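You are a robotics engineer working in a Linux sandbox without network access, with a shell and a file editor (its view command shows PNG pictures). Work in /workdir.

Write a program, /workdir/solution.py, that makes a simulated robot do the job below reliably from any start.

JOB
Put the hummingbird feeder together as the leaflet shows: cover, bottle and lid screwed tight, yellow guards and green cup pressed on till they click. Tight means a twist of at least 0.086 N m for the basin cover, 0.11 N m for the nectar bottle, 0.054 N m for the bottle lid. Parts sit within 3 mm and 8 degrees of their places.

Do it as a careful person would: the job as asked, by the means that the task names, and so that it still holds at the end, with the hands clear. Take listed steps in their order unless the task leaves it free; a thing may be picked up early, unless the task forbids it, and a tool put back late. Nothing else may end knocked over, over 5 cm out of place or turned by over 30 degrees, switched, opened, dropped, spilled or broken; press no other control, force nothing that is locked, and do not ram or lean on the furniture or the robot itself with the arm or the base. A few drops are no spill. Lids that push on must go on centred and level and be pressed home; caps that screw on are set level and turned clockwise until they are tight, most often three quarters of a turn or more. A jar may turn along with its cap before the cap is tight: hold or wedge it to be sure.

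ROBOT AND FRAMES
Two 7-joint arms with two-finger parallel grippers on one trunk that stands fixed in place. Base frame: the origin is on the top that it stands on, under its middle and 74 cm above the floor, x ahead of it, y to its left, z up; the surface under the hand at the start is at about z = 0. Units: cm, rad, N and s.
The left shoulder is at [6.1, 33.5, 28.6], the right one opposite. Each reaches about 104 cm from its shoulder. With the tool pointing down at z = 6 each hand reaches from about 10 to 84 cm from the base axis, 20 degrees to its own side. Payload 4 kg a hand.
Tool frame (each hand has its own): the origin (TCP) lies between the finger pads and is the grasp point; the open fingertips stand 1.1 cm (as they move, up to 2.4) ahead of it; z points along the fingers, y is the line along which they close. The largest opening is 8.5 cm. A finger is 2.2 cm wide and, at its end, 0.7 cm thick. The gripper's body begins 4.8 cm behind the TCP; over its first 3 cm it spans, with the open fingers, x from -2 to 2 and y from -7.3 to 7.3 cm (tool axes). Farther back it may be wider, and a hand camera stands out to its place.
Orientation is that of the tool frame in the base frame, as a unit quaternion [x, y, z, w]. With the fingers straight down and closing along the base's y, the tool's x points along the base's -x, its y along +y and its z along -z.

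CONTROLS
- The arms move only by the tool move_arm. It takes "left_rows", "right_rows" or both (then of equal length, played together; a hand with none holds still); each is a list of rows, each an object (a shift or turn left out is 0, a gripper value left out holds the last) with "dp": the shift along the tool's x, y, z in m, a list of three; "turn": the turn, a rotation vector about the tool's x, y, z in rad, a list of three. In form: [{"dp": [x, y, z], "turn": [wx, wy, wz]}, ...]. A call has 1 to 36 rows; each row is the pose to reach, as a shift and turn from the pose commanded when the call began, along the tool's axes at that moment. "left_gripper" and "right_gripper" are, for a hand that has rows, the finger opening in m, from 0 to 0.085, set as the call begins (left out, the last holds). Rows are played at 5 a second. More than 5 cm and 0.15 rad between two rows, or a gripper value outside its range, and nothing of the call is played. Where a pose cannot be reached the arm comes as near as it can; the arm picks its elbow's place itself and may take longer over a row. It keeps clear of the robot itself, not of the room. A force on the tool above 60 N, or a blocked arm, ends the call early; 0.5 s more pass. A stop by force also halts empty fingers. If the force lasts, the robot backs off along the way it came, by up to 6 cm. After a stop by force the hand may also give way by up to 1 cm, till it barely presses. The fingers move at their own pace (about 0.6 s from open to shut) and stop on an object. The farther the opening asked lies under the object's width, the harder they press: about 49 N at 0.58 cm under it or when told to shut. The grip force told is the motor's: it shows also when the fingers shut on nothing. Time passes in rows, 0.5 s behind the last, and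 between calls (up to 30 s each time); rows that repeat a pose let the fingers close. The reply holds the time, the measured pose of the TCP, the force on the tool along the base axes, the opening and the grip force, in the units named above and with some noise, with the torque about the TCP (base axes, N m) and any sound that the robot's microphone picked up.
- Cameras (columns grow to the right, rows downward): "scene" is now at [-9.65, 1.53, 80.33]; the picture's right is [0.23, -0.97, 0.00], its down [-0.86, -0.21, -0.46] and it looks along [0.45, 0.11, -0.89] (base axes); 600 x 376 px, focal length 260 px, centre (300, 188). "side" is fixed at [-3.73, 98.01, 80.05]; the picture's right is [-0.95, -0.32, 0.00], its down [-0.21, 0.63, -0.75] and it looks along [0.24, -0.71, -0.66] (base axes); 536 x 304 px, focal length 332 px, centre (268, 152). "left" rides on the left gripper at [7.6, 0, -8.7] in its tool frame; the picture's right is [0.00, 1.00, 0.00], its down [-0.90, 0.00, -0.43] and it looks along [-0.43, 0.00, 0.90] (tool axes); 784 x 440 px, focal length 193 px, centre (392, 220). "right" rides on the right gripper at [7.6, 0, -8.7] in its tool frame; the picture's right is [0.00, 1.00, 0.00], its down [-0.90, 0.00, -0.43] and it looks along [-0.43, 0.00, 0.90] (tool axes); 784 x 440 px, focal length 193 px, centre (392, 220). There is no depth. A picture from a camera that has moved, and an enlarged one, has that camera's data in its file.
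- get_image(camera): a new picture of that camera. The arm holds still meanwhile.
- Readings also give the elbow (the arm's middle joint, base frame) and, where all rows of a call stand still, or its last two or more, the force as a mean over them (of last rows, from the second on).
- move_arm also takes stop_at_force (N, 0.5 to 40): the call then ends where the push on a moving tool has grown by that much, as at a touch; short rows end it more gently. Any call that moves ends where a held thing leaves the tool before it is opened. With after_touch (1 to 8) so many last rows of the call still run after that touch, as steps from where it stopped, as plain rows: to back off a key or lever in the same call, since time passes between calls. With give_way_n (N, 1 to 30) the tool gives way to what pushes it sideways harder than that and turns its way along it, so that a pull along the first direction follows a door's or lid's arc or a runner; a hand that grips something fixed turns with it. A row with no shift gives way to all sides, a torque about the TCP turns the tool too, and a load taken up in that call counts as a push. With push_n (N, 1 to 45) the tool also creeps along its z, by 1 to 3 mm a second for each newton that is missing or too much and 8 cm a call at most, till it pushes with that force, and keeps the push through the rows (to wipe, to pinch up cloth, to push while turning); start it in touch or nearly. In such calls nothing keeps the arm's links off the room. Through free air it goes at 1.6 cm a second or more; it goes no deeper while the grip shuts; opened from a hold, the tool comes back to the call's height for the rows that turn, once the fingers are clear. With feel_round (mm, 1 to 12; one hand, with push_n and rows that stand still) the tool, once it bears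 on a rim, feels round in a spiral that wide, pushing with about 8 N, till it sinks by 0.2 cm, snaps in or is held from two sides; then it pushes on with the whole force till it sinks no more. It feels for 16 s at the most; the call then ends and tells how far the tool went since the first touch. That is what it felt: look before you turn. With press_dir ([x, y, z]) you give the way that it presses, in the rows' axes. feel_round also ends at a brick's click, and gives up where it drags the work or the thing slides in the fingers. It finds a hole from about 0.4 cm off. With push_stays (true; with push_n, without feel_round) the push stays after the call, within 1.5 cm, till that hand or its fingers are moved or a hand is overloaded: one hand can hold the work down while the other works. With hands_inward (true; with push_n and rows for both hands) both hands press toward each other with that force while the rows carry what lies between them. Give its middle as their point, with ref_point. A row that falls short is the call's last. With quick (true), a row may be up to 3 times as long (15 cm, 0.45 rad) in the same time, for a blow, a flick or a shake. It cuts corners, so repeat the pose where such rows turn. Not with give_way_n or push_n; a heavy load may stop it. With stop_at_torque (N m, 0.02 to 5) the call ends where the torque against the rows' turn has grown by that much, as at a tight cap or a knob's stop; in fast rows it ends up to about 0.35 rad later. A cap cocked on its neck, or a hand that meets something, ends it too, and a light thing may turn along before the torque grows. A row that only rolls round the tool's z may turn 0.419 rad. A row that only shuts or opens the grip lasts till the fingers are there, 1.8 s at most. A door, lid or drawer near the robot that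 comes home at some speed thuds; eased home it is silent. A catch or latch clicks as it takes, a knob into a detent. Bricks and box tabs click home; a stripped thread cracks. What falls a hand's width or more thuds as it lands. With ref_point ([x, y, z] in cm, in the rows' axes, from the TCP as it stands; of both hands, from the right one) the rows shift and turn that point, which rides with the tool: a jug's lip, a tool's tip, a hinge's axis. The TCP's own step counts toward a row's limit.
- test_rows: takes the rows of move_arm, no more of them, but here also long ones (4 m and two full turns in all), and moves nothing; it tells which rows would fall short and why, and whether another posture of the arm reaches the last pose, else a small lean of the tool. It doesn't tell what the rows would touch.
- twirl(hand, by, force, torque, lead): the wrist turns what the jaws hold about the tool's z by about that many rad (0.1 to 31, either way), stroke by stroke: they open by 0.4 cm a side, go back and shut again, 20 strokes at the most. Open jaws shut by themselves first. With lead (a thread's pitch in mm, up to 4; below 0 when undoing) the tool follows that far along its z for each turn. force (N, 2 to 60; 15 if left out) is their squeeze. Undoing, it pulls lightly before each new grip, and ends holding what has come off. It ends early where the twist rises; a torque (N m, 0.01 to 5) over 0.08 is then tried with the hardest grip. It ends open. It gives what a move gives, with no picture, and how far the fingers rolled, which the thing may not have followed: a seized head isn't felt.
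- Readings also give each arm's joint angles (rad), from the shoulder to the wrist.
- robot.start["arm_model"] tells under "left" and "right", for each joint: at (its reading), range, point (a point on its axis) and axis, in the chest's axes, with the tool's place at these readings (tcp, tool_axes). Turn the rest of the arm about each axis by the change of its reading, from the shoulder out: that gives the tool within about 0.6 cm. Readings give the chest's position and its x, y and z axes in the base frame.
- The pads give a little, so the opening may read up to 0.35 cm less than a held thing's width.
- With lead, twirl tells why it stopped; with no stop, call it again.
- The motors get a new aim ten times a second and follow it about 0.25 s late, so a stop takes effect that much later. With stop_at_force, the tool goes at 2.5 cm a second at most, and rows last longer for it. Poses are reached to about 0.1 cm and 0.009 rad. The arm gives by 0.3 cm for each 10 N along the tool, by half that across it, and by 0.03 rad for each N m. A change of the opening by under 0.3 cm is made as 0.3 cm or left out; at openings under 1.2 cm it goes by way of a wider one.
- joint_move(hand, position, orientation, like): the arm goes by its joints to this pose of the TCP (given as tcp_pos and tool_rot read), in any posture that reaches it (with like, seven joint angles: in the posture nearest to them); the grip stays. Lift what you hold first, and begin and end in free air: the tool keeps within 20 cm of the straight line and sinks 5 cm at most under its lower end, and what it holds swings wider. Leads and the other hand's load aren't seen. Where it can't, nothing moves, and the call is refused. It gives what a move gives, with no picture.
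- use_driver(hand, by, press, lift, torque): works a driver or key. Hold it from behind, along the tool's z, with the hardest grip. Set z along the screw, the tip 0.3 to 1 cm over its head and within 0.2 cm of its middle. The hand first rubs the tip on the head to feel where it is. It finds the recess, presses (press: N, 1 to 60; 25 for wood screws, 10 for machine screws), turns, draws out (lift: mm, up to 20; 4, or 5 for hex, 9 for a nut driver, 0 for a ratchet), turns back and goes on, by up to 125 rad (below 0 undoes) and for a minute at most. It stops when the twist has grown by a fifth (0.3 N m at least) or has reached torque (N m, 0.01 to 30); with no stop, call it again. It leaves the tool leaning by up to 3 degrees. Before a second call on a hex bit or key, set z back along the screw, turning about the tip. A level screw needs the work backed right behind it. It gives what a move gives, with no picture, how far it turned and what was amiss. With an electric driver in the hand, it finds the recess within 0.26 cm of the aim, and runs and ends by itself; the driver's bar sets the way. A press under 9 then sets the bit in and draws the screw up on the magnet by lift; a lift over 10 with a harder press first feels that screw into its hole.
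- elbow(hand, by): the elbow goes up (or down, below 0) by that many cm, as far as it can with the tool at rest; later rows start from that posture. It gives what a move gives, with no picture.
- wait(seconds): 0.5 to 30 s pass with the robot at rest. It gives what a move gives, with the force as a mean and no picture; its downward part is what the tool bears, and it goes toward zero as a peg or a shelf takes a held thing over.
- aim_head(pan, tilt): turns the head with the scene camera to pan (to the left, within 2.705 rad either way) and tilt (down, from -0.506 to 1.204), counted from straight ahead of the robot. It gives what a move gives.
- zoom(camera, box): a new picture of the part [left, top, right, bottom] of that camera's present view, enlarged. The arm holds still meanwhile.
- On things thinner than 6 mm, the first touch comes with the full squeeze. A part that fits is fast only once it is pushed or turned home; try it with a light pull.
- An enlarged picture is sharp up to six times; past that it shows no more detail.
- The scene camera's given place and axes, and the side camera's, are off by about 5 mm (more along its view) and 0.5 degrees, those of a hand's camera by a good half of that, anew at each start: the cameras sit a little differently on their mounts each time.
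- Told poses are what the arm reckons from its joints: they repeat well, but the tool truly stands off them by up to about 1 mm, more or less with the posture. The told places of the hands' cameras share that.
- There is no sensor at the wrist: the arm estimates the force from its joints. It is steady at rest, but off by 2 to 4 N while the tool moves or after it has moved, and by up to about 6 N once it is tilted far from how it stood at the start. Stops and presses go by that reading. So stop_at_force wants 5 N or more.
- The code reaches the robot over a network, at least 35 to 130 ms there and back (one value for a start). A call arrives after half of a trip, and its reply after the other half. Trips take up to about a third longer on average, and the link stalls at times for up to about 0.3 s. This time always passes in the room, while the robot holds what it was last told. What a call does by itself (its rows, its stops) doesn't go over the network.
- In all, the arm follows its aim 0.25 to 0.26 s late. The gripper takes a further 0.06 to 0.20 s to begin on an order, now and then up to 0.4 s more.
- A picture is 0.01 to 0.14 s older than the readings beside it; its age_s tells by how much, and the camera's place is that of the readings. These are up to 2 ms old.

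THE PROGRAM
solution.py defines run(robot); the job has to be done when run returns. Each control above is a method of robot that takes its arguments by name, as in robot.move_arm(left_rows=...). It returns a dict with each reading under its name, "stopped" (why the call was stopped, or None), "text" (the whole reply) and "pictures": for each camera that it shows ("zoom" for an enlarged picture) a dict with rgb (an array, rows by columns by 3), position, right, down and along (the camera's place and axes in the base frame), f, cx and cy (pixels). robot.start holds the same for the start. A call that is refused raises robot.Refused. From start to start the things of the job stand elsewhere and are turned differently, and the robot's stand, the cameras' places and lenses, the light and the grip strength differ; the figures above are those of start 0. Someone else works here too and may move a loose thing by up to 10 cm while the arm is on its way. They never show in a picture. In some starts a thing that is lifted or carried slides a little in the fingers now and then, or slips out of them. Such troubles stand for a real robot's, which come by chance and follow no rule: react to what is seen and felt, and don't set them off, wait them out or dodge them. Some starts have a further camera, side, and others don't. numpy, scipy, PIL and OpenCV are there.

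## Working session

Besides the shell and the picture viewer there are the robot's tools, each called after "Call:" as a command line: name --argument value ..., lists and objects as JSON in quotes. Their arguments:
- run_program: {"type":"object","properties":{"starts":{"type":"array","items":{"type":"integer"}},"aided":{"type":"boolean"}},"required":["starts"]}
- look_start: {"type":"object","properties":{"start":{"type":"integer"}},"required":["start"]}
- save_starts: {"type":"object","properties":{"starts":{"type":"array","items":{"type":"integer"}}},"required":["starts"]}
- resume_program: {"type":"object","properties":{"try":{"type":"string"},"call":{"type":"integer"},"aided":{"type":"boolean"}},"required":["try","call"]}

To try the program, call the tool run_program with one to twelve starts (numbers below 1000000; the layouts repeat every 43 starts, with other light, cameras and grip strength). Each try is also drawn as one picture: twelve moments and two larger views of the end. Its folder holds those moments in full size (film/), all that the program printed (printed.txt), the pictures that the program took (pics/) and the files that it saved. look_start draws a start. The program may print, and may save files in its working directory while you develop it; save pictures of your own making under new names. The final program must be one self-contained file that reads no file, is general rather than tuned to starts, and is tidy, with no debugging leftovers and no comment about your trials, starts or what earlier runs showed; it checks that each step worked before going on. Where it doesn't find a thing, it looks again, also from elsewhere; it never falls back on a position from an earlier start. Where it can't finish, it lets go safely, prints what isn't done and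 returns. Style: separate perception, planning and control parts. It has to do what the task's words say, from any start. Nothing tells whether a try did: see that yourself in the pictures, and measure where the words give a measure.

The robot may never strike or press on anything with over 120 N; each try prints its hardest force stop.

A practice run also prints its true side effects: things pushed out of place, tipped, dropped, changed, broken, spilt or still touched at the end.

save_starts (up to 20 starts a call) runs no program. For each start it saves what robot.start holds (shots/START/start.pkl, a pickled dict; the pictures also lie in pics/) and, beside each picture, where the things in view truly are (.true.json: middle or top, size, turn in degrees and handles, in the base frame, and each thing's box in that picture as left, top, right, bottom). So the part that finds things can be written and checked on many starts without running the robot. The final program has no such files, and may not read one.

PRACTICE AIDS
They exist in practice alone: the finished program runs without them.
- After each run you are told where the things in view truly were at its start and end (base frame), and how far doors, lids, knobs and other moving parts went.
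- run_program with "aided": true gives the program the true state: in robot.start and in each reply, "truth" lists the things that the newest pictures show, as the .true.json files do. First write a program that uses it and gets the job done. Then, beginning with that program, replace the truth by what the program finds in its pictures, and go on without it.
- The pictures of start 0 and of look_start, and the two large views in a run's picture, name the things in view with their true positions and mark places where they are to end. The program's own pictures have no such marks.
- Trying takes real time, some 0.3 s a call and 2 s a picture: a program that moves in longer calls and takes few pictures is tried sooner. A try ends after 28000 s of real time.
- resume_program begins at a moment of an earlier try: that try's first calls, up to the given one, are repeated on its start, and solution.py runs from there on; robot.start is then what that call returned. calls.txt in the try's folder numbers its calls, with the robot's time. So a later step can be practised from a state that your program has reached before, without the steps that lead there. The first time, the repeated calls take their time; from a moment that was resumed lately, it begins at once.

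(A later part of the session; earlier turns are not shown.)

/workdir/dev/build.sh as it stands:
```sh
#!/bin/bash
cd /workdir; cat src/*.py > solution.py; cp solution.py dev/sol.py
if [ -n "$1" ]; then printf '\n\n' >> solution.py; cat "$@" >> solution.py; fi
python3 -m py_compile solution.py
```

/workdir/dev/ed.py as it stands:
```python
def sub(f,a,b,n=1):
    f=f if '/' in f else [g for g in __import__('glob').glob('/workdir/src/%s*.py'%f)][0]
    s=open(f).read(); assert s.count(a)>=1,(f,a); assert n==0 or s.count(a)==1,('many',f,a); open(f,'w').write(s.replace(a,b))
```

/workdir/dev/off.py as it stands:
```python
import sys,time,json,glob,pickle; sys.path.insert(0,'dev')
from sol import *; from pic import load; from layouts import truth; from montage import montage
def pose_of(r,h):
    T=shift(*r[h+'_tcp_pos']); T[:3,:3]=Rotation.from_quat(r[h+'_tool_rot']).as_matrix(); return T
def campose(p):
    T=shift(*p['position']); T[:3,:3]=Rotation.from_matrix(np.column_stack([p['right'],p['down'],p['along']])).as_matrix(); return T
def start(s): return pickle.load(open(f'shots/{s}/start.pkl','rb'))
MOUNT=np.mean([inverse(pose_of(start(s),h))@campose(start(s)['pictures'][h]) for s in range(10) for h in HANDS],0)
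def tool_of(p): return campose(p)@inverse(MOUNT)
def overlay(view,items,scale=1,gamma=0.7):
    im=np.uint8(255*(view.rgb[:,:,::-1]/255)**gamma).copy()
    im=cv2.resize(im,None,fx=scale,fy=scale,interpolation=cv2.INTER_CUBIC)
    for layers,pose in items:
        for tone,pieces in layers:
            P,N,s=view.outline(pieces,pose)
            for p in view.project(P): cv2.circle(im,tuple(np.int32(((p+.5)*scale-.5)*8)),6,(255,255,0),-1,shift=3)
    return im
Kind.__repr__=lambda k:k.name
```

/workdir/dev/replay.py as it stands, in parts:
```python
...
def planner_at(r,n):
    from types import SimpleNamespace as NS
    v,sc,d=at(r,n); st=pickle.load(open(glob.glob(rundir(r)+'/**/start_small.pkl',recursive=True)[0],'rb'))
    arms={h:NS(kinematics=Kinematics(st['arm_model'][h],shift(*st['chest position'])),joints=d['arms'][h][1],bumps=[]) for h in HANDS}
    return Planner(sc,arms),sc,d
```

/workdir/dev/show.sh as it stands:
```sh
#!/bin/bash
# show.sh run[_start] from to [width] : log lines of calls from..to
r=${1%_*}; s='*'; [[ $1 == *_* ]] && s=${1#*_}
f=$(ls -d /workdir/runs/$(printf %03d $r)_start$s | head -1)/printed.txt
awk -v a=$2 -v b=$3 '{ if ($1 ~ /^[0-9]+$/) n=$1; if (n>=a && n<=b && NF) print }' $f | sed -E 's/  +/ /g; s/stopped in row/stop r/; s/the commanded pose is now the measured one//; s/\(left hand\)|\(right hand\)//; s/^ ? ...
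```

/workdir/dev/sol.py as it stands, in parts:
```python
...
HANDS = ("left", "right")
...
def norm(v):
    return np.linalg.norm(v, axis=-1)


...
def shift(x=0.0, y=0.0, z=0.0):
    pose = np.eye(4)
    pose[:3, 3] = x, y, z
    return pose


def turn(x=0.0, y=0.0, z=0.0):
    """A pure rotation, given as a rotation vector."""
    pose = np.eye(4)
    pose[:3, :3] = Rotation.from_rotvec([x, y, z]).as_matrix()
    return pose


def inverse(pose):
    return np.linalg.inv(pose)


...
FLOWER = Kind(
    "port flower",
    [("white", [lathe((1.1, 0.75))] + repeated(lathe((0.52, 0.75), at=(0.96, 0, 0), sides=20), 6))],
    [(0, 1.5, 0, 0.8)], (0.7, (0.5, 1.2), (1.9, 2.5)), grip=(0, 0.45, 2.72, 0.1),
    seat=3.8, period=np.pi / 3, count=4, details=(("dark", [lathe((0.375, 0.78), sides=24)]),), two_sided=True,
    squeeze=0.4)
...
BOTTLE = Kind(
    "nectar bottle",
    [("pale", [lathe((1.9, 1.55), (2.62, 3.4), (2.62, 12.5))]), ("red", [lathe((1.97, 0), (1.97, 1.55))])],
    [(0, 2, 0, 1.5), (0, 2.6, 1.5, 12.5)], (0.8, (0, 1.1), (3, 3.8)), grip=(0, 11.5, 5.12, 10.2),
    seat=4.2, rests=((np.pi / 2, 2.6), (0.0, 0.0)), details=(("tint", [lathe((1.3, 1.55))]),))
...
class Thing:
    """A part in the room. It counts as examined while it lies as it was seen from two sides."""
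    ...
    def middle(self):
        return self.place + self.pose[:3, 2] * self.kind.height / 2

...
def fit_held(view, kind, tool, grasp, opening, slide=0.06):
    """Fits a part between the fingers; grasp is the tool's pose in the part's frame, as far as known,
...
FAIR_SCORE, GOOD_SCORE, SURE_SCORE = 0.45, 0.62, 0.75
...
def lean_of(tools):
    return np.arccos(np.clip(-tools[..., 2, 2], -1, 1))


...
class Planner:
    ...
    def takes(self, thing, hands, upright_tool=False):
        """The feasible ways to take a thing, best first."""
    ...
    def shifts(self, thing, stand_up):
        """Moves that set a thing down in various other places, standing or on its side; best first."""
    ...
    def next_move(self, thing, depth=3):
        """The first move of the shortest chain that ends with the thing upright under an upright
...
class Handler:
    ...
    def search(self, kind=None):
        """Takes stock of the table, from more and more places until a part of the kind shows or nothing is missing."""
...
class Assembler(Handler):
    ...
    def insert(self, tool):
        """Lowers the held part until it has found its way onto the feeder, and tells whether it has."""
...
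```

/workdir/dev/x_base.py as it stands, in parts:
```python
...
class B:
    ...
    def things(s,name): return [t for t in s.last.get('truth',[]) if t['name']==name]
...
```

```bash
cd /workdir && dev/show.sh 62_12 130 183 190 | awk '!s[$0]++' | grep 'fit_held\|TROUBLE\|close_on\|gripper: 0.023\|set_down'; echo; dev/show.sh 62_2 205 222 190 | awk '!s[$0]++' | grep 'fit_held\|TROUBLE\|close_on\|gripper: 0.023\|set_down'; echo; dev/show.sh 62_10 380 393 190 | awk '!s[$0]++' | grep 'fit_held\|TROUBLE\|close_on\|gripper: 0.04\|set_down'
```

```text
137 > close_on flower [35.01 4.61] z0.00 y-15 t0.0 s1.78 TRUE [35.1,4.6] y106.0 t0 z[0.0,0.8] P([0. 0. 2.48] y-120)
141 . l 6r {gripper: 0.0232} [35.06,4.7,2.45] F [-2.0,0.8,2.2] Tz 0.05 w 2.72 g 18.2 
144 < fit_held flower [ 24.84 -19.97] z6.90 y53 t0.5 s0.88 TRUE [24.9,-20.0] y174.0 t0 z[6.9,7.7] in tool [0.03 0.04 2.45] was [0.12 0. 2.45] rot [-0. 0.07 -0. ] 
144 < fit_held flower [ 24.71 -19.68] z6.49 y54 t0.5 s0.85 TRUE [24.9,-20.0] y174.0 t0 z[6.9,7.7] in tool [-0.29 0.04 2.86] was [0.12 0. 2.45] rot [-0.01 0.13 -0.27] 
144 !! TROUBLE sight_feeder the port flower isnt where it was between the fingers
144 > set_down P([ 12. -20. 0.] y-120)
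147 < fit_held flower [ 11.97 -20.01] z5.04 y-120 t0.0 s0.76 TRUE [11.8,-19.7] y1.0 t0 z[5.4,6.3] in tool [-0.32 0.03 2.84] was [-0.29 0.04 2.86] rot [ 0. -0.18 0.03] 
147 < fit_held flower [ 11.88 -19.86] z5.26 y-120 t0.2 s0.81 TRUE [11.8,-19.7] y1.0 t0 z[5.4,6.3] in tool [-0.15 0.03 2.62] was [-0.29 0.04 2.86] rot [-0.01 0. -0.09] 
154 > close_on flower [ 11.79 -19.76] z0.00 y-120 t0.0 s1.78 TRUE [11.8,-19.8] y0.0 t0 z[0.0,0.8] P([0. 0. 2.48] y-120)
158 . l 6r {gripper: 0.0232} [11.78,-19.81,2.47] F [-0.8,0.4,1.9] Tz 0.14 w 2.72 g 18.4 
162 < fit_held flower [ 24.93 -20.39] z6.88 y54 t0.0 s0.93 TRUE [24.8,-20.1] y174.0 t0 z[6.6,7.4] in tool [0.26 0.03 2.49] was [ 0.04 -0. 2.47] rot [0. 0.13 0.11] 
162 < fit_held flower [ 24.7 -19.9] z6.19 y54 t0.1 s0.93 TRUE [24.8,-20.1] y174.0 t0 z[6.6,7.4] in tool [-0.27 0.04 3.18] was [ 0.04 -0. 2.47] rot [-0.02 0.06 -0.22] 
162 !! TROUBLE sight_feeder the port flower isnt where it was between the fingers
162 > set_down P([ 12. -20. 0.] y-120)
165 < fit_held flower [ 12.03 -20.05] z5.01 y-120 t0.1 s0.77 TRUE [11.8,-19.8] y0.0 t0 z[5.4,6.2] in tool [-0.35 0.03 3.17] was [-0.27 0.04 3.18] rot [ 0. -0.18 0.12] 
165 < fit_held flower [ 11.94 -19.89] z5.26 y-120 t0.2 s0.77 TRUE [11.8,-19.8] y0.0 t0 z[5.4,6.2] in tool [-0.17 0.03 2.92] was [-0.27 0.04 3.18] rot [-0. 0.01 -0.08] 
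172 > close_on flower [ 11.83 -19.64] z0.00 y-120 t0.0 s1.78 TRUE [11.8,-19.7] y0.0 t0 z[0.0,0.8] P([0. 0. 2.48] y-120)
176 . l 6r {gripper: 0.0232} [11.83,-19.64,2.54] F [-0.6,0.7,0.0] Tz 0.0 w 2.67 g 18.8 
180 < fit_held flower [ 24.8 -20.08] z6.90 y54 t0.3 s0.91 TRUE [24.8,-20.1] y174.0 t0 z[6.9,7.7] in tool [-0.07 0.02 2.55] was [-0.01 0. 2.54] rot [-0. 0.09 -0.09] 
180 < fit_held flower [ 24.68 -19.81] z6.53 y54 t0.3 s0.93 TRUE [24.8,-20.1] y174.0 t0 z[6.9,7.7] in tool [-0.37 0.02 2.92] was [-0.01 0. 2.54] rot [-0.01 0.1 -0.05] 
180 !! TROUBLE sight_feeder the port flower isnt where it was between the fingers
180 > set_down P([ 12. -20. 0.] y-120)
182 !! TROUBLE set_down what the left hand held slipped out of it

213 > close_on flower [17.77 20.85] z0.00 y-7 t0.0 s0.87 TRUE [17.7,20.8] y53.0 t0 z[0.0,0.8] P([0. 0. 2.48] y60)
217 . r 6r {gripper: 0.0232} [17.75,20.85,2.4] F [-0.6,0.8,0.1] Tz 0.17 w 2.72 g 24.8 
221 < fit_held flower [ 30.17 -28.29] z6.86 y-10 t0.2 s0.43 TRUE [30.3,-28.1] y50.0 t0 z[7.0,7.8] in tool [-0.18 0. 2.39] was [ 0.02 -0. 2.4 ] rot [ 0. -0.02 -0.1 ] 
221 < fit_held flower [ 30.38 -28.02] z7.29 y-10 t0.3 s0.60 TRUE [30.3,-28.1] y50.0 t0 z[7.0,7.8] in tool [0.15 0. 1.96] was [ 0.02 -0. 2.4 ] rot [ 0. -0.1 -0.08] 
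221 !! TROUBLE sight_feeder the port flower isnt where it was between the fingers
221 > set_down P([ 44. -36. 0.] y0)

385 > close_on bottle [ 22.04 -12.03] z0.00 y-150 t0.0 s1.09 TRUE [22.0,-12.0] y30.0 t0 z[0.0,12.5] P([-0. 0. 12.27] y-75)
389 . l 6r {gripper: 0.0422} [22.07,-11.98,12.25] F [0.5,-0.5,2.1] Tz 0.1 w 5.0 g 38.2 
392 < fit_held bottle [27.74 13.45] z6.95 y120 t1.6 s0.83 TRUE [27.7,13.4] y-60.0 t0 z[6.3,18.9] in tool [ 0.36 0.03 12.26] was [ 0.06 -0.01 12.25] rot [-0.16 1.17 0. ] 
392 < fit_held bottle [27.66 13.36] z6.32 y120 t1.1 s0.95 TRUE [27.7,13.4] y-60.0 t0 z[6.3,18.9] in tool [ 0.18 0.03 12.89] was [ 0.06 -0.01 12.25] rot [-0.15 0.65 0. ] 
392 !! TROUBLE sight_feeder the nectar bottle isnt where it was between the fingers
392 > set_down P([24. 8. 0.] y0)
```

```bash
cd /workdir && cat > dev/t_heldlog.py <<'EOF'
import re,glob,sys,numpy as np,collections
R=collections.defaultdict(list)
for f in sorted(glob.glob('runs/0%s*/printed.txt'%sys.argv[1])):
    L=[l for l in open(f) if '< fit_held' in l]
    for a,b in zip(L[::2],L[1::2]):
        def p(l):
            m=re.search(r'fit_held (\w+) \[([^\]]*)\] z([-\d.]+) y\S+ t([\d.]+) s([\d.]+) TRUE \[([^\]]*)\] y\S+ t(\d+) z\[([-\d.]+), ([-\d.]+)\] in tool \[([^\]]*)\] was \[([^\]]*)\]',l)
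            return m and dict(k=m[1],xy=np.array(m[2].split(),float),z=float(m[3]),t=float(m[4]),s=float(m[5]),T=np.array(m[6].split(','),float),tt=int(m[7]),z0=float(m[8]),z1=float(m[9]),it=np.array(m[10].split(),float),was=np.array(m[11].split(),float))
        A,B=p(a),p(b)
        if not(A and B) or A['t']>20: continue
        k=A['k']+('S' if A['k']=='ring' and A['z1']-A['z0']<0.7 else '')
        R[k].append((f[5:16].replace('start',''),int(a.split()[0]),A['z']-A['z0'],B['z']-B['z0'],A['s'],B['s'],np.linalg.norm(A['xy']-A['T']),np.linalg.norm(B['xy']-B['T']),A['it'][0]-A['was'][0]))
for k,v in R.items():
    X=np.array([x[2:] for x in v]); print(k,len(v),'firm dz %.2f+-%.2f loose dz %.2f+-%.2f'%(X[:,0].mean(),X[:,0].std(),X[:,1].mean(),X[:,1].std()),'score p5 %.2f'%np.percentile(X[:,2],5),'xy err firm %.2f loose %.2f'%(X[:,4].mean(),X[:,5].mean()))
    for x in v:
        if abs(x[2])>0.25 or abs(x[3])>0.3 or x[4]<0.55: print('    ',x[0],x[1],np.round(x[2:],2))
EOF
python3 dev/t_heldlog.py '6[12]'
```

```text
basin 11 firm dz -0.02+-0.05 loose dz -0.08+-0.06 score p5 0.81 xy err firm 0.09 loose 0.10
ring 14 firm dz 0.10+-0.07 loose dz 0.09+-0.06 score p5 0.53 xy err firm 0.07 loose 0.09
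     061_14 67 [0.32 0.19 0.51 0.56 0.04 0.37 0.23]
     062_25 52 [0.02 0.01 0.54 0.55 0.11 0.11 0.09]
cover 19 firm dz 0.12+-0.11 loose dz 0.14+-0.09 score p5 0.82 xy err firm 0.06 loose 0.06
     061_2/ 93 [ 0.44  0.45  1.    1.    0.04  0.04 -0.13]
     062_2/ 94 [0.4  0.2  0.81 0.98 0.   0.06 0.14]
flower 70 firm dz -0.01+-0.09 loose dz 0.07+-0.22 score p5 0.43 xy err firm 0.09 loose 0.14
     061_10 192 [ 0.03  0.06  0.49  0.5   0.04  0.06 -0.1 ]
     061_12 147 [ 0.   -0.42  0.86  0.83  0.05  0.32 -0.09]
     061_14 135 [0.27 0.35 0.66 0.65 0.17 0.23 0.08]
     061_17 106 [ 0.07  0.38  0.69  0.65  0.07  0.2  -0.01]
     061_17 142 [-0.01  0.36  0.83  0.87  0.04  0.23 -0.11]
     061_17 161 [ 0.04  0.12  0.42  0.41  0.17  0.09 -0.07]
     061_2/ 142 [ 0.05  0.42  0.82  0.85  0.09  0.19 -0.06]
     061_2/ 158 [ 0.01  0.33  0.81  0.89  0.04  0.23 -0.09]
     062_10 204 [ 0.07  0.13  0.43  0.42  0.07  0.02 -0.05]
     062_12 144 [ 0.   -0.41  0.88  0.85  0.07  0.37 -0.09]
     062_12 147 [-0.36 -0.14  0.76  0.81  0.35  0.18 -0.03]
     062_12 162 [ 0.28 -0.41  0.93  0.93  0.32  0.22  0.22]
     062_12 165 [-0.39 -0.14  0.77  0.77  0.34  0.17 -0.08]
     062_12 180 [ 0.   -0.37  0.91  0.93  0.02  0.31 -0.06]
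     062_12 201 [-0.07 -0.38  0.95  0.86  0.11  0.36 -0.15]
     062_12 218 [ 0.    0.03  0.42  0.42  0.14  0.09 -0.1 ]
     062_12 241 [ 0.04  0.1   0.46  0.47  0.15  0.11 -0.11]
     062_2/ 130 [-0.04  0.39  0.49  0.68  0.09  0.25 -0.13]
     062_2/ 200 [ 0.02  0.46  0.9   0.84  0.1   0.23 -0.07]
     062_2/ 221 [-0.14  0.29  0.43  0.6   0.23  0.11 -0.2 ]
     062_2/ 224 [-0.11  0.12  0.48  0.52  0.18  0.01 -0.18]
     062_2/ 238 [ 0.03  0.37  0.74  0.72  0.04  0.21 -0.11]
     062_25 145 [ 0.   -0.72  0.12  0.25  0.25  0.06  0.09]
     062_7/ 176 [ 0.05  0.33  0.55  0.57  0.01  0.21 -0.1 ]
guard 63 firm dz 0.00+-0.05 loose dz 0.02+-0.12 score p5 0.87 xy err firm 0.07 loose 0.10
ringS 12 firm dz -0.00+-0.03 loose dz 0.07+-0.10 score p5 0.93 xy err firm 0.06 loose 0.06
bottle 22 firm dz -0.01+-0.17 loose dz -0.06+-0.09 score p5 0.74 xy err firm 0.08 loose 0.13
     062_10 392 [0.65 0.02 0.83 0.95 0.06 0.06 0.3 ]
lid 10 firm dz -0.07+-0.16 loose dz -0.04+-0.03 score p5 0.68 xy err firm 0.10 loose 0.08
     061_2/ 395 [-0.54 -0.02  0.54  1.    0.25  0.03 -0.31]
moat 15 firm dz -0.00+-0.07 loose dz 0.01+-0.07 score p5 0.58 xy err firm 0.06 loose 0.06
```

```bash
cd /workdir && python3 - <<'EOF'
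import sys; sys.path.insert(0,'/workdir/dev')
from ed import sub
sub('55', """        \"\"\"Refits the held thing between the fingers; tells whether it shows there and hasn't slid.\"\"\"
        thing, tool = self.scene.held, self.arm.pose
        firm, loose = (fit_held(view, thing.kind, tool, self.grasp, self.arm.opening, slide) for slide in (0.06, 1.0))
        slid = (loose.middle - firm.middle) @ tool[:3, 2] > 0.33 and loose.score > firm.score - 0.03
        found = loose if slid else firm
        if found.score > FAIR_SCORE:
            thing.pose, self.grasp = found.pose, inverse(found.pose) @ tool
        return found.score > FAIR_SCORE and not slid
""", """        \"\"\"Refits the held thing between the fingers; tells whether it shows there and hasn't slid outward.
        A white flower may barely show against the table, and is too thin to slide far.\"\"\"
        thing, tool = self.scene.held, self.arm.pose
        firm, loose = (fit_held(view, thing.kind, tool, self.grasp, self.arm.opening, slide) for slide in (0.06, 1.0))
        slid = (loose.middle - firm.middle) @ tool[:3, 2] * (loose.score > firm.score - 0.03)
        found = loose if abs(slid) > 0.33 and thing.kind is not FLOWER else firm
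        if found.score > FAIR_SCORE:
            thing.pose, self.grasp = found.pose, inverse(found.pose) @ tool
        return thing.kind is FLOWER or found.score > FAIR_SCORE and slid < 0.33
""")
sub('60', "elif high > 0.25 and self.link.clicks == self.clicks:", "elif high > 0.25 and self.underside > fitting.rim - 0.7 and self.link.clicks == self.clicks:")
EOF
dev/build.sh dev/log.py; cat > /tmp/c.py <<'EOF'
import sys; sys.path.insert(0,'/workdir/dev')
from replay import *
P,sc,d=planner_at('62_12',451)
b=Thing(BOTTLE,shift(10.41,3.26,2.6)@turn(z=np.radians(38))@turn(y=np.pi/2)@shift(z=-6.25)); sc.things.append(b)
print([(t.kind.name,t.middle.round()) for t in sc.things if t not in sc.mounted],sc.site)
for sgn in (38,218):
    b.pose=shift(10.41,3.26,2.6)@turn(z=np.radians(sgn))@turn(y=np.pi/2)@shift(z=-6.25)
    M=P.takes(b,HANDS); print(sgn,len(M),[(m.hand[0],round(m.cost,1),int(np.degrees(lean_of(m.grasp))),round(m.grasp[2,3],1)) for m in M[:12]])
    print(len(P.shifts(b,True)),len(P.shifts(b,False)), P.next_move(b))
print([t for t in d['truth'] if 'bottle' in t['name']])
EOF
python3 /tmp/c.py; python3 dev/replay.py 62_12 2 0.7 449 451
```

```text
[('bottle lid', array([ 38., -19.,   1.])), ('ant moat', array([ -1., -16.,   2.])), ('drying block', array([25., 12.,  1.])), ('nectar bottle', array([10.,  3.,  3.]))] [ 28.67637273 -25.47053741   0.        ]
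38 105 [('r', np.float64(1.1), 74, np.float64(9.7)), ('r', np.float64(1.5), 74, np.float64(8.2)), ('r', np.float64(1.8), 59, np.float64(9.8)), ('r', np.float64(1.9), 59, np.float64(8.3)), ('r', np.float64(1.9), 59, np.float64(6.4)), ('l', np.float64(2.3), 74, np.float64(9.7)), ('r', np.float64(2.6), 59, np.float64(9.8)), ('l', np.float64(2.7), 74, np.float64(8.2)), ('r', np.float64(2.7), 59, np.float64(8.3)), ('r', np.float64(2.8), 74, np.float64(9.7)), ('r', np.float64(2.8), 44, np.float64(9.8)), ('r', np.float64(3.0), 44, np.float64(8.3))]
9 35 Move(hand='right', grasp=array([[ 7.07106781e-01, -8.65956056e-17,  7.07106781e-01,
        -1.23652819e-01],
       [-7.26091477e-18, -1.00000000e+00, -1.23969238e-16,
         0.00000000e+00],
       [ 7.07106781e-01,  1.09445409e-17, -7.07106781e-01,
         9.82365282e+00],
       [ 0.00000000e+00,  0.00000000e+00,  0.00000000e+00,
         1.00000000e+00]]), cost=np.float64(4.116652229409771), goal=array([[-1.0000000e+00, -1.2246468e-16,  0.0000000e+00,  1.6000000e+01],
       [ 1.2246468e-16, -1.0000000e+00,  0.0000000e+00,  2.0000000e+00],
       [ 0.0000000e+00,  0.0000000e+00,  1.0000000e+00,  0.0000000e+00],
       [ 0.0000000e+00,  0.0000000e+00,  0.0000000e+00,  1.0000000e+00]]))
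218 52 [('r', np.float64(1.9), 119, np.float64(6.2)), ('r', np.float64(2.6), 119, np.float64(8.1)), ('r', np.float64(3.1), 119, np.float64(6.2)), ('r', np.float64(3.1), 135, np.float64(6.2)), ('r', np.float64(3.2), 135, np.float64(8.1)), ('l', np.float64(3.6), 119, np.float64(5.8)), ('r', np.float64(3.6), 119, np.float64(5.8)), ('l', np.float64(3.8), 104, np.float64(6.1)), ('r', np.float64(3.8), 119, np.float64(5.8)), ('r', np.float64(3.9), 119, np.float64(8.1)), ('r', np.float64(4.1), 104, np.float64(6.1)), ('l', np.float64(4.2), 135, np.float64(6.2))]
0 38 Move(hand='right', grasp=array([[ 5.00000000e-01, -1.06057524e-16,  8.66025404e-01,
        -1.51443156e-01],
       [ 3.67622171e-16,  1.00000000e+00, -9.93795403e-17,
        -4.44089210e-16],
       [-8.66025404e-01,  3.90474521e-16,  5.00000000e-01,
         6.21256425e+00],
       [ 0.00000000e+00,  0.00000000e+00,  0.00000000e+00,
         1.00000000e+00]]), cost=np.float64(3.190479110067336), goal=array([[-2.47233426e-16, -5.00000000e-01, -8.66025404e-01,
         2.74126588e+01],
       [ 1.58683554e-17, -8.66025404e-01,  5.00000000e-01,
        -7.12500000e+00],
       [-1.00000000e+00,  1.09874314e-16,  2.22044605e-16,
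         2.60000000e+00],
       [ 0.00000000e+00,  0.00000000e+00,  0.00000000e+00,
         1.00000000e+00]]))
[{'name': 'nectar bottle', 'centre': [10.4, 3.4, 2.6], 'size': [5.2, 5.2, 12.5], 'yaw': 38.0, 'tilt': 90, 'foot_top_z': [-0.9, 6.2]}, {'name': 'bottle lid', 'centre': [47.7, -17.9, 1.2], 'size': [6.0, 6.0, 2.4], 'yaw': -26.0, 'tilt': 0, 'foot_top_z': [0.0, 2.4]}]
```

View /workdir/view/m.png

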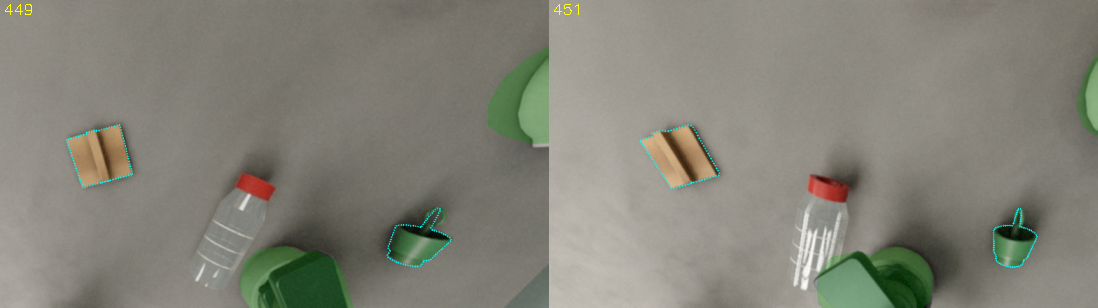

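```bash
cd /workdir && wc -l src/*.py && cat src/10_geometry.py src/20_parts.py
```

```text
    94 src/10_geometry.py
   281 src/20_parts.py
   439 src/30_vision.py
   279 src/35_scene.py
    97 src/40_kin.py
   503 src/45_planner.py
   227 src/50_control.py
   270 src/55_handler.py
   299 src/60_job.py
  2489 total
"""Assembles the hummingbird feeder in the order of its leaflet.

Units are cm, rad and N. A pose is a 4 x 4 matrix in the robot's base frame.
A part's own frame has its origin in the middle of its underside and z along its axis.
"""
from copy import copy
from dataclasses import dataclass

import cv2
import numpy as np
from scipy.spatial.transform import Rotation

HANDS = ("left", "right")
UP = np.array([0.0, 0.0, 1.0])


# ======================================================================================
# Geometry
# ======================================================================================

def norm(v):
    return np.linalg.norm(v, axis=-1)


def unit(v):
    v = np.asarray(v, float)
    return v / np.maximum(norm(v)[..., None], 1e-12)


def wrap(angle, period=2 * np.pi):
    return (angle + period / 2) % period - period / 2


def heading(angle):
    return np.array([np.cos(angle), np.sin(angle), 0.0])


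def azimuth(v):
    return np.arctan2(v[..., 1], v[..., 0])


def shift(x=0.0, y=0.0, z=0.0):
    pose = np.eye(4)
    pose[:3, 3] = x, y, z
    return pose


def turn(x=0.0, y=0.0, z=0.0):
    """A pure rotation, given as a rotation vector."""
    pose = np.eye(4)
    pose[:3, :3] = Rotation.from_rotvec([x, y, z]).as_matrix()
    return pose


def inverse(pose):
    return np.linalg.inv(pose)


def apply(pose, points):
    """Points moved by a pose, or by each of a stack of poses."""
    return points @ np.swapaxes(pose[..., :3, :3], -1, -2) + pose[..., None, :3, 3]


def rotation_vector(pose):
    return Rotation.from_matrix(pose[..., :3, :3]).as_rotvec()


def tilt_of(pose):
    return np.arccos(np.clip(pose[2, 2], -1, 1))


def yaw_of(pose):
    return azimuth(pose[:3, 0])


def standing(place, yaw=0.0, z=0.0):
    return shift(place[0], place[1], z) @ turn(z=yaw)


def pointing_down(place, yaw, lean=0.0):
    """Tool pose with the camera's side toward yaw; a lean lays the wrist over toward that side."""
    return shift(*place) @ turn(z=yaw) @ turn(y=lean) @ turn(x=np.pi)


def level_grid(cells, middle):
    """A square grid of points round a middle, on its level."""
    return np.stack([*np.meshgrid(cells, cells), np.zeros((len(cells),) * 2)], -1) + middle


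def segment_distance(points, a, b):
    along = np.clip((points - a) @ (b - a) / max((b - a) @ (b - a), 1e-9), 0, 1)
    return norm(points - a - along[..., None] * (b - a))


# ======================================================================================
# What the parts and the gripper look like
# ======================================================================================

def lathe(*profile, at=(0.0, 0.0, 0.0), sides=64):
    """Corner points of a convex solid of revolution with the given (radius, height) profile."""
    around = np.array([heading(a) for a in np.arange(sides) * 2 * np.pi / sides])
    return np.vstack([radius * around + height * UP for radius, height in profile]) + at


def box(xs, ys, zs):
    return np.array([(x, y, z) for x in xs for y in ys for z in zs], float)


def repeated(piece, times):
    return [apply(turn(z=2 * np.pi * i / times), piece) for i in range(times)]


def hoop(inner, outer, bottom, top, sides=40):
    """A ring as convex segments."""
    return repeated(np.array([r * heading(a) + z * UP for r in (inner, outer) for z in (bottom, top)
                              for a in (0, 2 * np.pi / sides)]), sides)


@dataclass(eq=False)
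class Kind:
    """A kind of part.

    layers: (tone, convex pieces) whose outlines show in that tone of a picture.
    solids: (inner radius, outer radius, bottom, top) of rings that enclose it.
    blob: its most telling spot: (height on the axis, radii that have its colour, radii that lack it).
    grip: (radius, height, width, lowest fingertip height) of the place where it is held upright.
    seat: the height of its underside in the finished feeder.
    period: the turn after which it looks the same, 0 if it is round.
    rests: the (tilt, height of the origin) in which it may lie on the table.
    details: further layers that show only from close by.
    marks: those that tell which end is up.
    two_sided: whether it is the same upside down.
    squeeze: how far under its width the fingers are told to shut.
    """
    name: str
    layers: list
    solids: list
    blob: tuple
    grip: tuple = ()
    seat: float = 0.0
    period: float = 0.0
    rests: tuple = ((0.0, 0.0),)
    count: int = 1
    details: tuple = ()
    marks: tuple = ()
    two_sided: bool = False
    squeeze: float = 0.9

    @property
    def radius(self):
        return max(solid[1] for solid in self.solids)

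    @property
    def height(self):
        return max(solid[3] for solid in self.solids)

    @property
    def colour(self):
        return next(tone for tone, _ in self.layers if tone != "pale")

    @property
    def on_side(self):
        """Its tilt and the height of its origin when it lies on its side."""
        return self.rests[0] if self.rests[0][0] else (np.pi / 2, self.radius)

    @property
    def pieces(self):
        return [piece for _, pieces in self.layers for piece in pieces]

    @property
    def hulls(self):
        """Convex pieces that enclose it."""
        return [piece for inner, outer, bottom, top in self.solids
                for piece in (hoop(inner, outer, bottom, top) if inner else [lathe((outer, bottom), (outer, top))])]

    @property
    def surface(self):
        """Points all over its outside."""
        return np.vstack([lathe(*[(outer, z) for z in np.linspace(bottom, top, 2 + int((top - bottom) / 3))],
                                sides=6 + int(2 * outer)) for _, outer, bottom, top in self.solids])


def upside_down(kind):
    return shift(z=kind.height) @ turn(x=np.pi)


PORT_RADIUS, PORT_TIP, NECK_TIP, RIDGE_TOP = 4.4, 2.85, 2.9, 1.3
PORT = lathe((0.32, 1.2), (0.32, 2.68), (0.2, 2.82), at=(PORT_RADIUS, 0, 0), sides=16)

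BASIN = Kind(
    "feeder basin",
    [("red", [lathe((4.2, 0), (5.6, 1.5), (5.6, 3.45)), lathe((6.2, 1.5), (6.2, 1.6))]),
     ("gleam", hoop(5.28, 5.6, 3.45, 3.45))],
    [(0, 6.2, 0, 1.6), (5.25, 5.6, 0, 3.45)], (1.7, (0, 5), (7, 8)), grip=(5.44, 2.75, 0.35, 1.9))
RING = Kind(
    "perch ring",
    [("red", hoop(8.1, 8.7, 0, 1) + hoop(5.7, 6.16, 0, 1)),
     ("red", repeated(box((6.2, 8.1), (-0.33, 0.33), (0.3, 0.7)), 4))],
    [(8.1, 8.7, 0, 1), (5.7, 6.2, 0, 1)], (0.5, (8, 8.8), (9.6, 10.6)), grip=(8.38, 0.6, 0.7, 0.15),
    seat=1.6, period=np.pi / 2, two_sided=True)
COVER = Kind(
    "basin cover",
    [("red", [lathe((6.15, 0), (6.15, 1.05), (6.05, 1.15))]), ("dark", [lathe((0.87, NECK_TIP))]),
     ("shade", repeated(PORT, 4))],
    [(0, 6.15, 0, 1.2), (0, 1.3, 0, NECK_TIP)], (0.7, (1.5, 5.5), (6.8, 7.8)), grip=(0, 2.2, 2.6, 1.45),
    seat=2.58, period=np.pi / 2)
FLOWER = Kind(
    "port flower",
    [("white", [lathe((1.1, 0.75))] + repeated(lathe((0.52, 0.75), at=(0.96, 0, 0), sides=20), 6))],
    [(0, 1.5, 0, 0.8)], (0.7, (0.5, 1.2), (1.9, 2.5)), grip=(0, 0.45, 2.72, 0.1),
    seat=3.8, period=np.pi / 3, count=4, details=(("dark", [lathe((0.375, 0.78), sides=24)]),), two_sided=True,
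    squeeze=0.4)
GUARD = Kind(
    "bee guard",
    [("yellow", [lathe((0.745, 0), (0.745, 1.08), (0.7, 1.17), (0.53, 1.35), (0.15, 1.4), sides=32)])],
    [(0, 0.75, 0, 1.4)], (0.7, (0, 0.55), (1.3, 1.9)), grip=(0, 0.6, 1.48, 0.25), seat=4.6, count=4,
    marks=(("dark", [lathe((0.125, 1.4), sides=16)]), ("dark", [lathe((0.38, 0), sides=24)])), squeeze=0.4)
SEAL = Kind(
    "seal ring",
    [("dark", hoop(1.365, 2, 0, 0.39, sides=32))],
    [(0, 2, 0, 0.4)], (0.2, (1.35, 2), (2.3, 2.7)), grip=(0, 0.2, 3.0, -0.4),
    seat=3.8, rests=((0.0, RIDGE_TOP), (0.0, 0.0)), two_sided=True, squeeze=0.0)
BLOCK = Kind(
    "drying block",
    [("wood", [box((-3, 3), (-2.5, 2.5), (0, 0.5)), box((-0.5, 0.5), (-2.5, 2.5), (0.5, RIDGE_TOP))])],
    [(0, 3.9, 0, 0.5), (0, 1, 0, RIDGE_TOP)], (0.5, (0, 2.8), (4.3, 5.3)), period=np.pi)
BOTTLE = Kind(
    "nectar bottle",
    [("pale", [lathe((1.9, 1.55), (2.62, 3.4), (2.62, 12.5))]), ("red", [lathe((1.97, 0), (1.97, 1.55))])],
    [(0, 2, 0, 1.5), (0, 2.6, 1.5, 12.5)], (0.8, (0, 1.1), (3, 3.8)), grip=(0, 11.5, 5.12, 10.2),
    seat=4.2, rests=((np.pi / 2, 2.6), (0.0, 0.0)), details=(("tint", [lathe((1.3, 1.55))]),))
LID = Kind(
    "bottle lid",
    [("red", [lathe((3, 0), (3, 1.16), (2.8, 1.27)), lathe((0.375, 1.4), (0.375, 2.4), sides=16)])],
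    [(0, 3, 0, 1.4), (0, 0.4, 0, 2.4)], (0.7, (0, 2.5), (3.7, 4.5)), grip=(0, 0.8, 5.93, 0.2), seat=15.8)
MOAT = Kind(
    "ant moat",
    [("green", [lathe((1.68, 0), (1.68, 1)), lathe((2.06, 1), (2.06, 1.3), (2.5, 3.6)),
                lathe((0.4, 3.6), (0.4, 4.7), (0.2, 6.5), sides=12)])],
    [(0, 2.5, 0, 3.6), (0, 1, 0, 6.6)], (2.2, (0, 1.7), (3.6, 4.4)), grip=(0, 3.3, 4.97, 2.1),
    seat=17.2, rests=((np.radians(81), 1.88), (0.0, 0.0)), details=(("dark", [lathe((2.19, 3.6))]),))
HUB = lathe((6.16, 1.5), (6.16, 2.6))
RINGED_BASIN = Kind(
    "basin with ring",
    [("red", hoop(8.1, 8.7, RING.seat, RING.seat + 1) + [HUB, BASIN.pieces[0]]), BASIN.layers[1]],
    BASIN.solids, (2.6, (0, 5.5), (10, 11)))
CLOSED_BASIN = Kind(
    "basin with cover",
    [("red", hoop(8.1, 8.7, RING.seat, RING.seat + 1) + [HUB, COVER.pieces[0] + COVER.seat * UP])],
    BASIN.solids, (3.2, (1.5, 5.5), (10, 11)))
BOTTLE_MOUTH = Kind("bottle's mouth", [("pale", [lathe((2.62, 12.5))])], BOTTLE.solids, ())
PEG = Kind("port", [], [(0, 0.32, 1.2, PORT_TIP)], ())
KINDS = (COVER, RING, BASIN, LID, BOTTLE, MOAT, BLOCK, SEAL, FLOWER, GUARD)

# The leaflet's frame lies in the middle of its foot line, with x toward its prop.
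LEAFLET_HALF_WIDTH, LEAFLET_DEPTH = 21.0, 19.3
LEAFLET_RISE = np.array([13.4, 0.0, 26.5])
LEAFLET_FOOT = box((0, LEAFLET_DEPTH), (-LEAFLET_HALF_WIDTH, LEAFLET_HALF_WIDTH), (0,))
LEAFLET_FACE = np.vstack([LEAFLET_FOOT[:2], LEAFLET_FOOT[:2] + LEAFLET_RISE])
# The table's frame lies in its middle, with x toward the long edge behind the leaflet.
TABLE_HALVES = np.array([41.0, 68.0])


@dataclass(eq=False)
class Thing:
    """A part in the room. It counts as examined while it lies as it was seen from two sides."""
    kind: Kind
    pose: np.ndarray
    score: float = 1.0
    examined: bool = False

    @property
    def place(self):
        return self.pose[:3, 3]

    @property
    def middle(self):
        return self.place + self.pose[:3, 2] * self.kind.height / 2

    @property
    def upright(self):
        return tilt_of(self.pose) < 0.3

    @property
    def astray(self):
        """Whether it lies otherwise than its kind rests on the table."""
        return all(abs(tilt_of(self.pose) - tilt) + abs(self.place[2] - height) > 0.02 for tilt, height in self.kind.rests)

    def come_to_rest(self):
        """Puts it flat on the table if that is where it nearly is."""
        if self.kind.two_sided and tilt_of(self.pose) > np.pi / 2:
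            self.pose = self.pose @ upside_down(self.kind)
        ways = [*self.kind.rests, self.kind.on_side, (np.pi, self.kind.height)]
        tilt, height = min(ways, key=lambda way: abs(tilt_of(self.pose) - way[0]) + 0.1 * abs(self.place[2] - way[1]))
        off = tilt - tilt_of(self.pose)
        if abs(off) * max(self.kind.radius, self.kind.height / 2) < 0.33:
            across = heading(azimuth(self.pose[:3, 2]) + np.pi / 2)
            level = shift(*self.middle) @ turn(*off * across) @ shift(*-self.middle) @ self.pose
            self.pose = shift(z=(height - level[2, 3]) * (abs(height - level[2, 3]) < 0.35)) @ level

    def move_to(self, pose):
        """Takes on a new pose, in that one of its equal-looking turns which is nearest to the old."""
        if self.upright and tilt_of(pose) < 0.3:
            change = wrap(yaw_of(pose) - yaw_of(self.pose))
            kept = wrap(change, self.kind.period) if self.kind.period else 0.0
            pose = pose @ turn(z=kept - change)
        self.pose = pose

    def distance(self, points):
        local = apply(inverse(self.pose), points)
        radius, height = norm(local[..., :2]), local[..., 2]
        gaps = []
        for inner, outer, bottom, top in self.kind.solids:
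            across = np.maximum(radius - outer, inner - radius if inner else -np.inf)
            along = np.maximum(bottom - height, height - top)
            gaps.append(np.hypot(np.maximum(across, 0), np.maximum(along, 0))
                        + np.minimum(np.maximum(across, along), 0))
        return np.min(gaps, axis=0)

    def floor_distance(self, places):
        """The distance from its footprint, seen from above."""
        inset = self.pose[:3, 2] * min(self.kind.radius, self.kind.height / 2) * 0.6
        ends = self.place + inset, self.place + self.pose[:3, 2] * self.kind.height - inset
        return segment_distance(places[..., :2], ends[0][:2], ends[1][:2]) - self.kind.radius


PAD_HALF_WIDTH = 1.1
FULL_OPENING = 8.5


def tip_reach(opening):
    """How far the fingertips stand ahead of the TCP; the fingers swing on 5.715 cm links."""
    return 2.44 - 5.715 + np.sqrt(5.715 ** 2 - (opening / 2 - 0.55) ** 2)


def pad_linings(opening):
    """The dark rubber on the two pads, in the tool frame."""
    tip = tip_reach(opening)
    edge = [(PAD_HALF_WIDTH - 0.5 + 0.5 * np.cos(a), tip - 0.5 + 0.5 * np.sin(a)) for a in np.linspace(0, np.pi / 2, 5)]
    return repeated(np.array([(side * x, opening / 2 + y, z) for x, z in edge + [(PAD_HALF_WIDTH, tip - 3.75)]
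                              for side in (-1, 1) for y in (0.03, 0.17)]), 2)


def gripper_pieces(opening):
    """All of the gripper that its own camera sees, in the tool frame."""
    tip, half, across = tip_reach(opening), opening / 2, (-PAD_HALF_WIDTH, PAD_HALF_WIDTH)
    pad = box(across, (half, half + 0.76), (tip - 3.75, tip))
    back = box(across, (half + 0.7, half + 1.35), (tip - 3.9, tip - 0.6))
    links = np.vstack([box((-1.5, 1.5), (half, half + 3.4), (tip - 3.8, tip - 5)), box((-2, 2), (0.6, 7.2), (-9.3,))])
    return repeated(pad, 2) + repeated(back, 2) + repeated(links, 2) + [box((-2, 2), (-3.2, 3.2), (-9.3, -4.9))]


def capsule_piece(a, b, radius):
    ball = lathe(*[(radius * np.cos(up), radius * np.sin(up)) for up in np.radians([-80, -40, 0, 40, 80])], sides=10)
    return np.vstack([ball + a, ball + b])


def finger_spheres(opening):
    """Rows of (x, y, z, radius) in the tool frame that cover the two fingers."""
    tip, half = tip_reach(opening), opening / 2
    one = [(x, half + 0.36, tip - 0.36, 0.36) for x in (-0.74, 0, 0.74)]
    one += [(x, half + 0.68, tip - back, 0.68) for x in (-0.45, 0.45) for back in (1.2, 2.3, 3.4)]
    return np.vstack([one, np.multiply(one, (1, -1, 1, 1))])


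def hand_spheres(opening):
    """Rows of (x, y, z, radius) in the tool frame that cover the gripper's body, camera and wrist."""
    tip, half = tip_reach(opening), opening / 2
    one = [(0, half + 1.9, tip - 5.4, 1.5), (0, 4.2 + half / 2.6, tip - 7.6, 1.7), (0, 5.4, tip - 9.8, 1.8),
           (0, 1.8, -7.4, 2.6), (6, 3, -15.3, 2.6)]
    middle = [(0, 0, -11.8, 4.1), (8, 0, -10.1, 2.2), (5, 0, -12, 1.5), (-4.4, 0, -10.3, 2.3),
              (0, 0, -17, 4.8), (0, 0, -23, 4.8)]
    return np.vstack([one, np.multiply(one, (1, -1, 1, 1)), middle])
```

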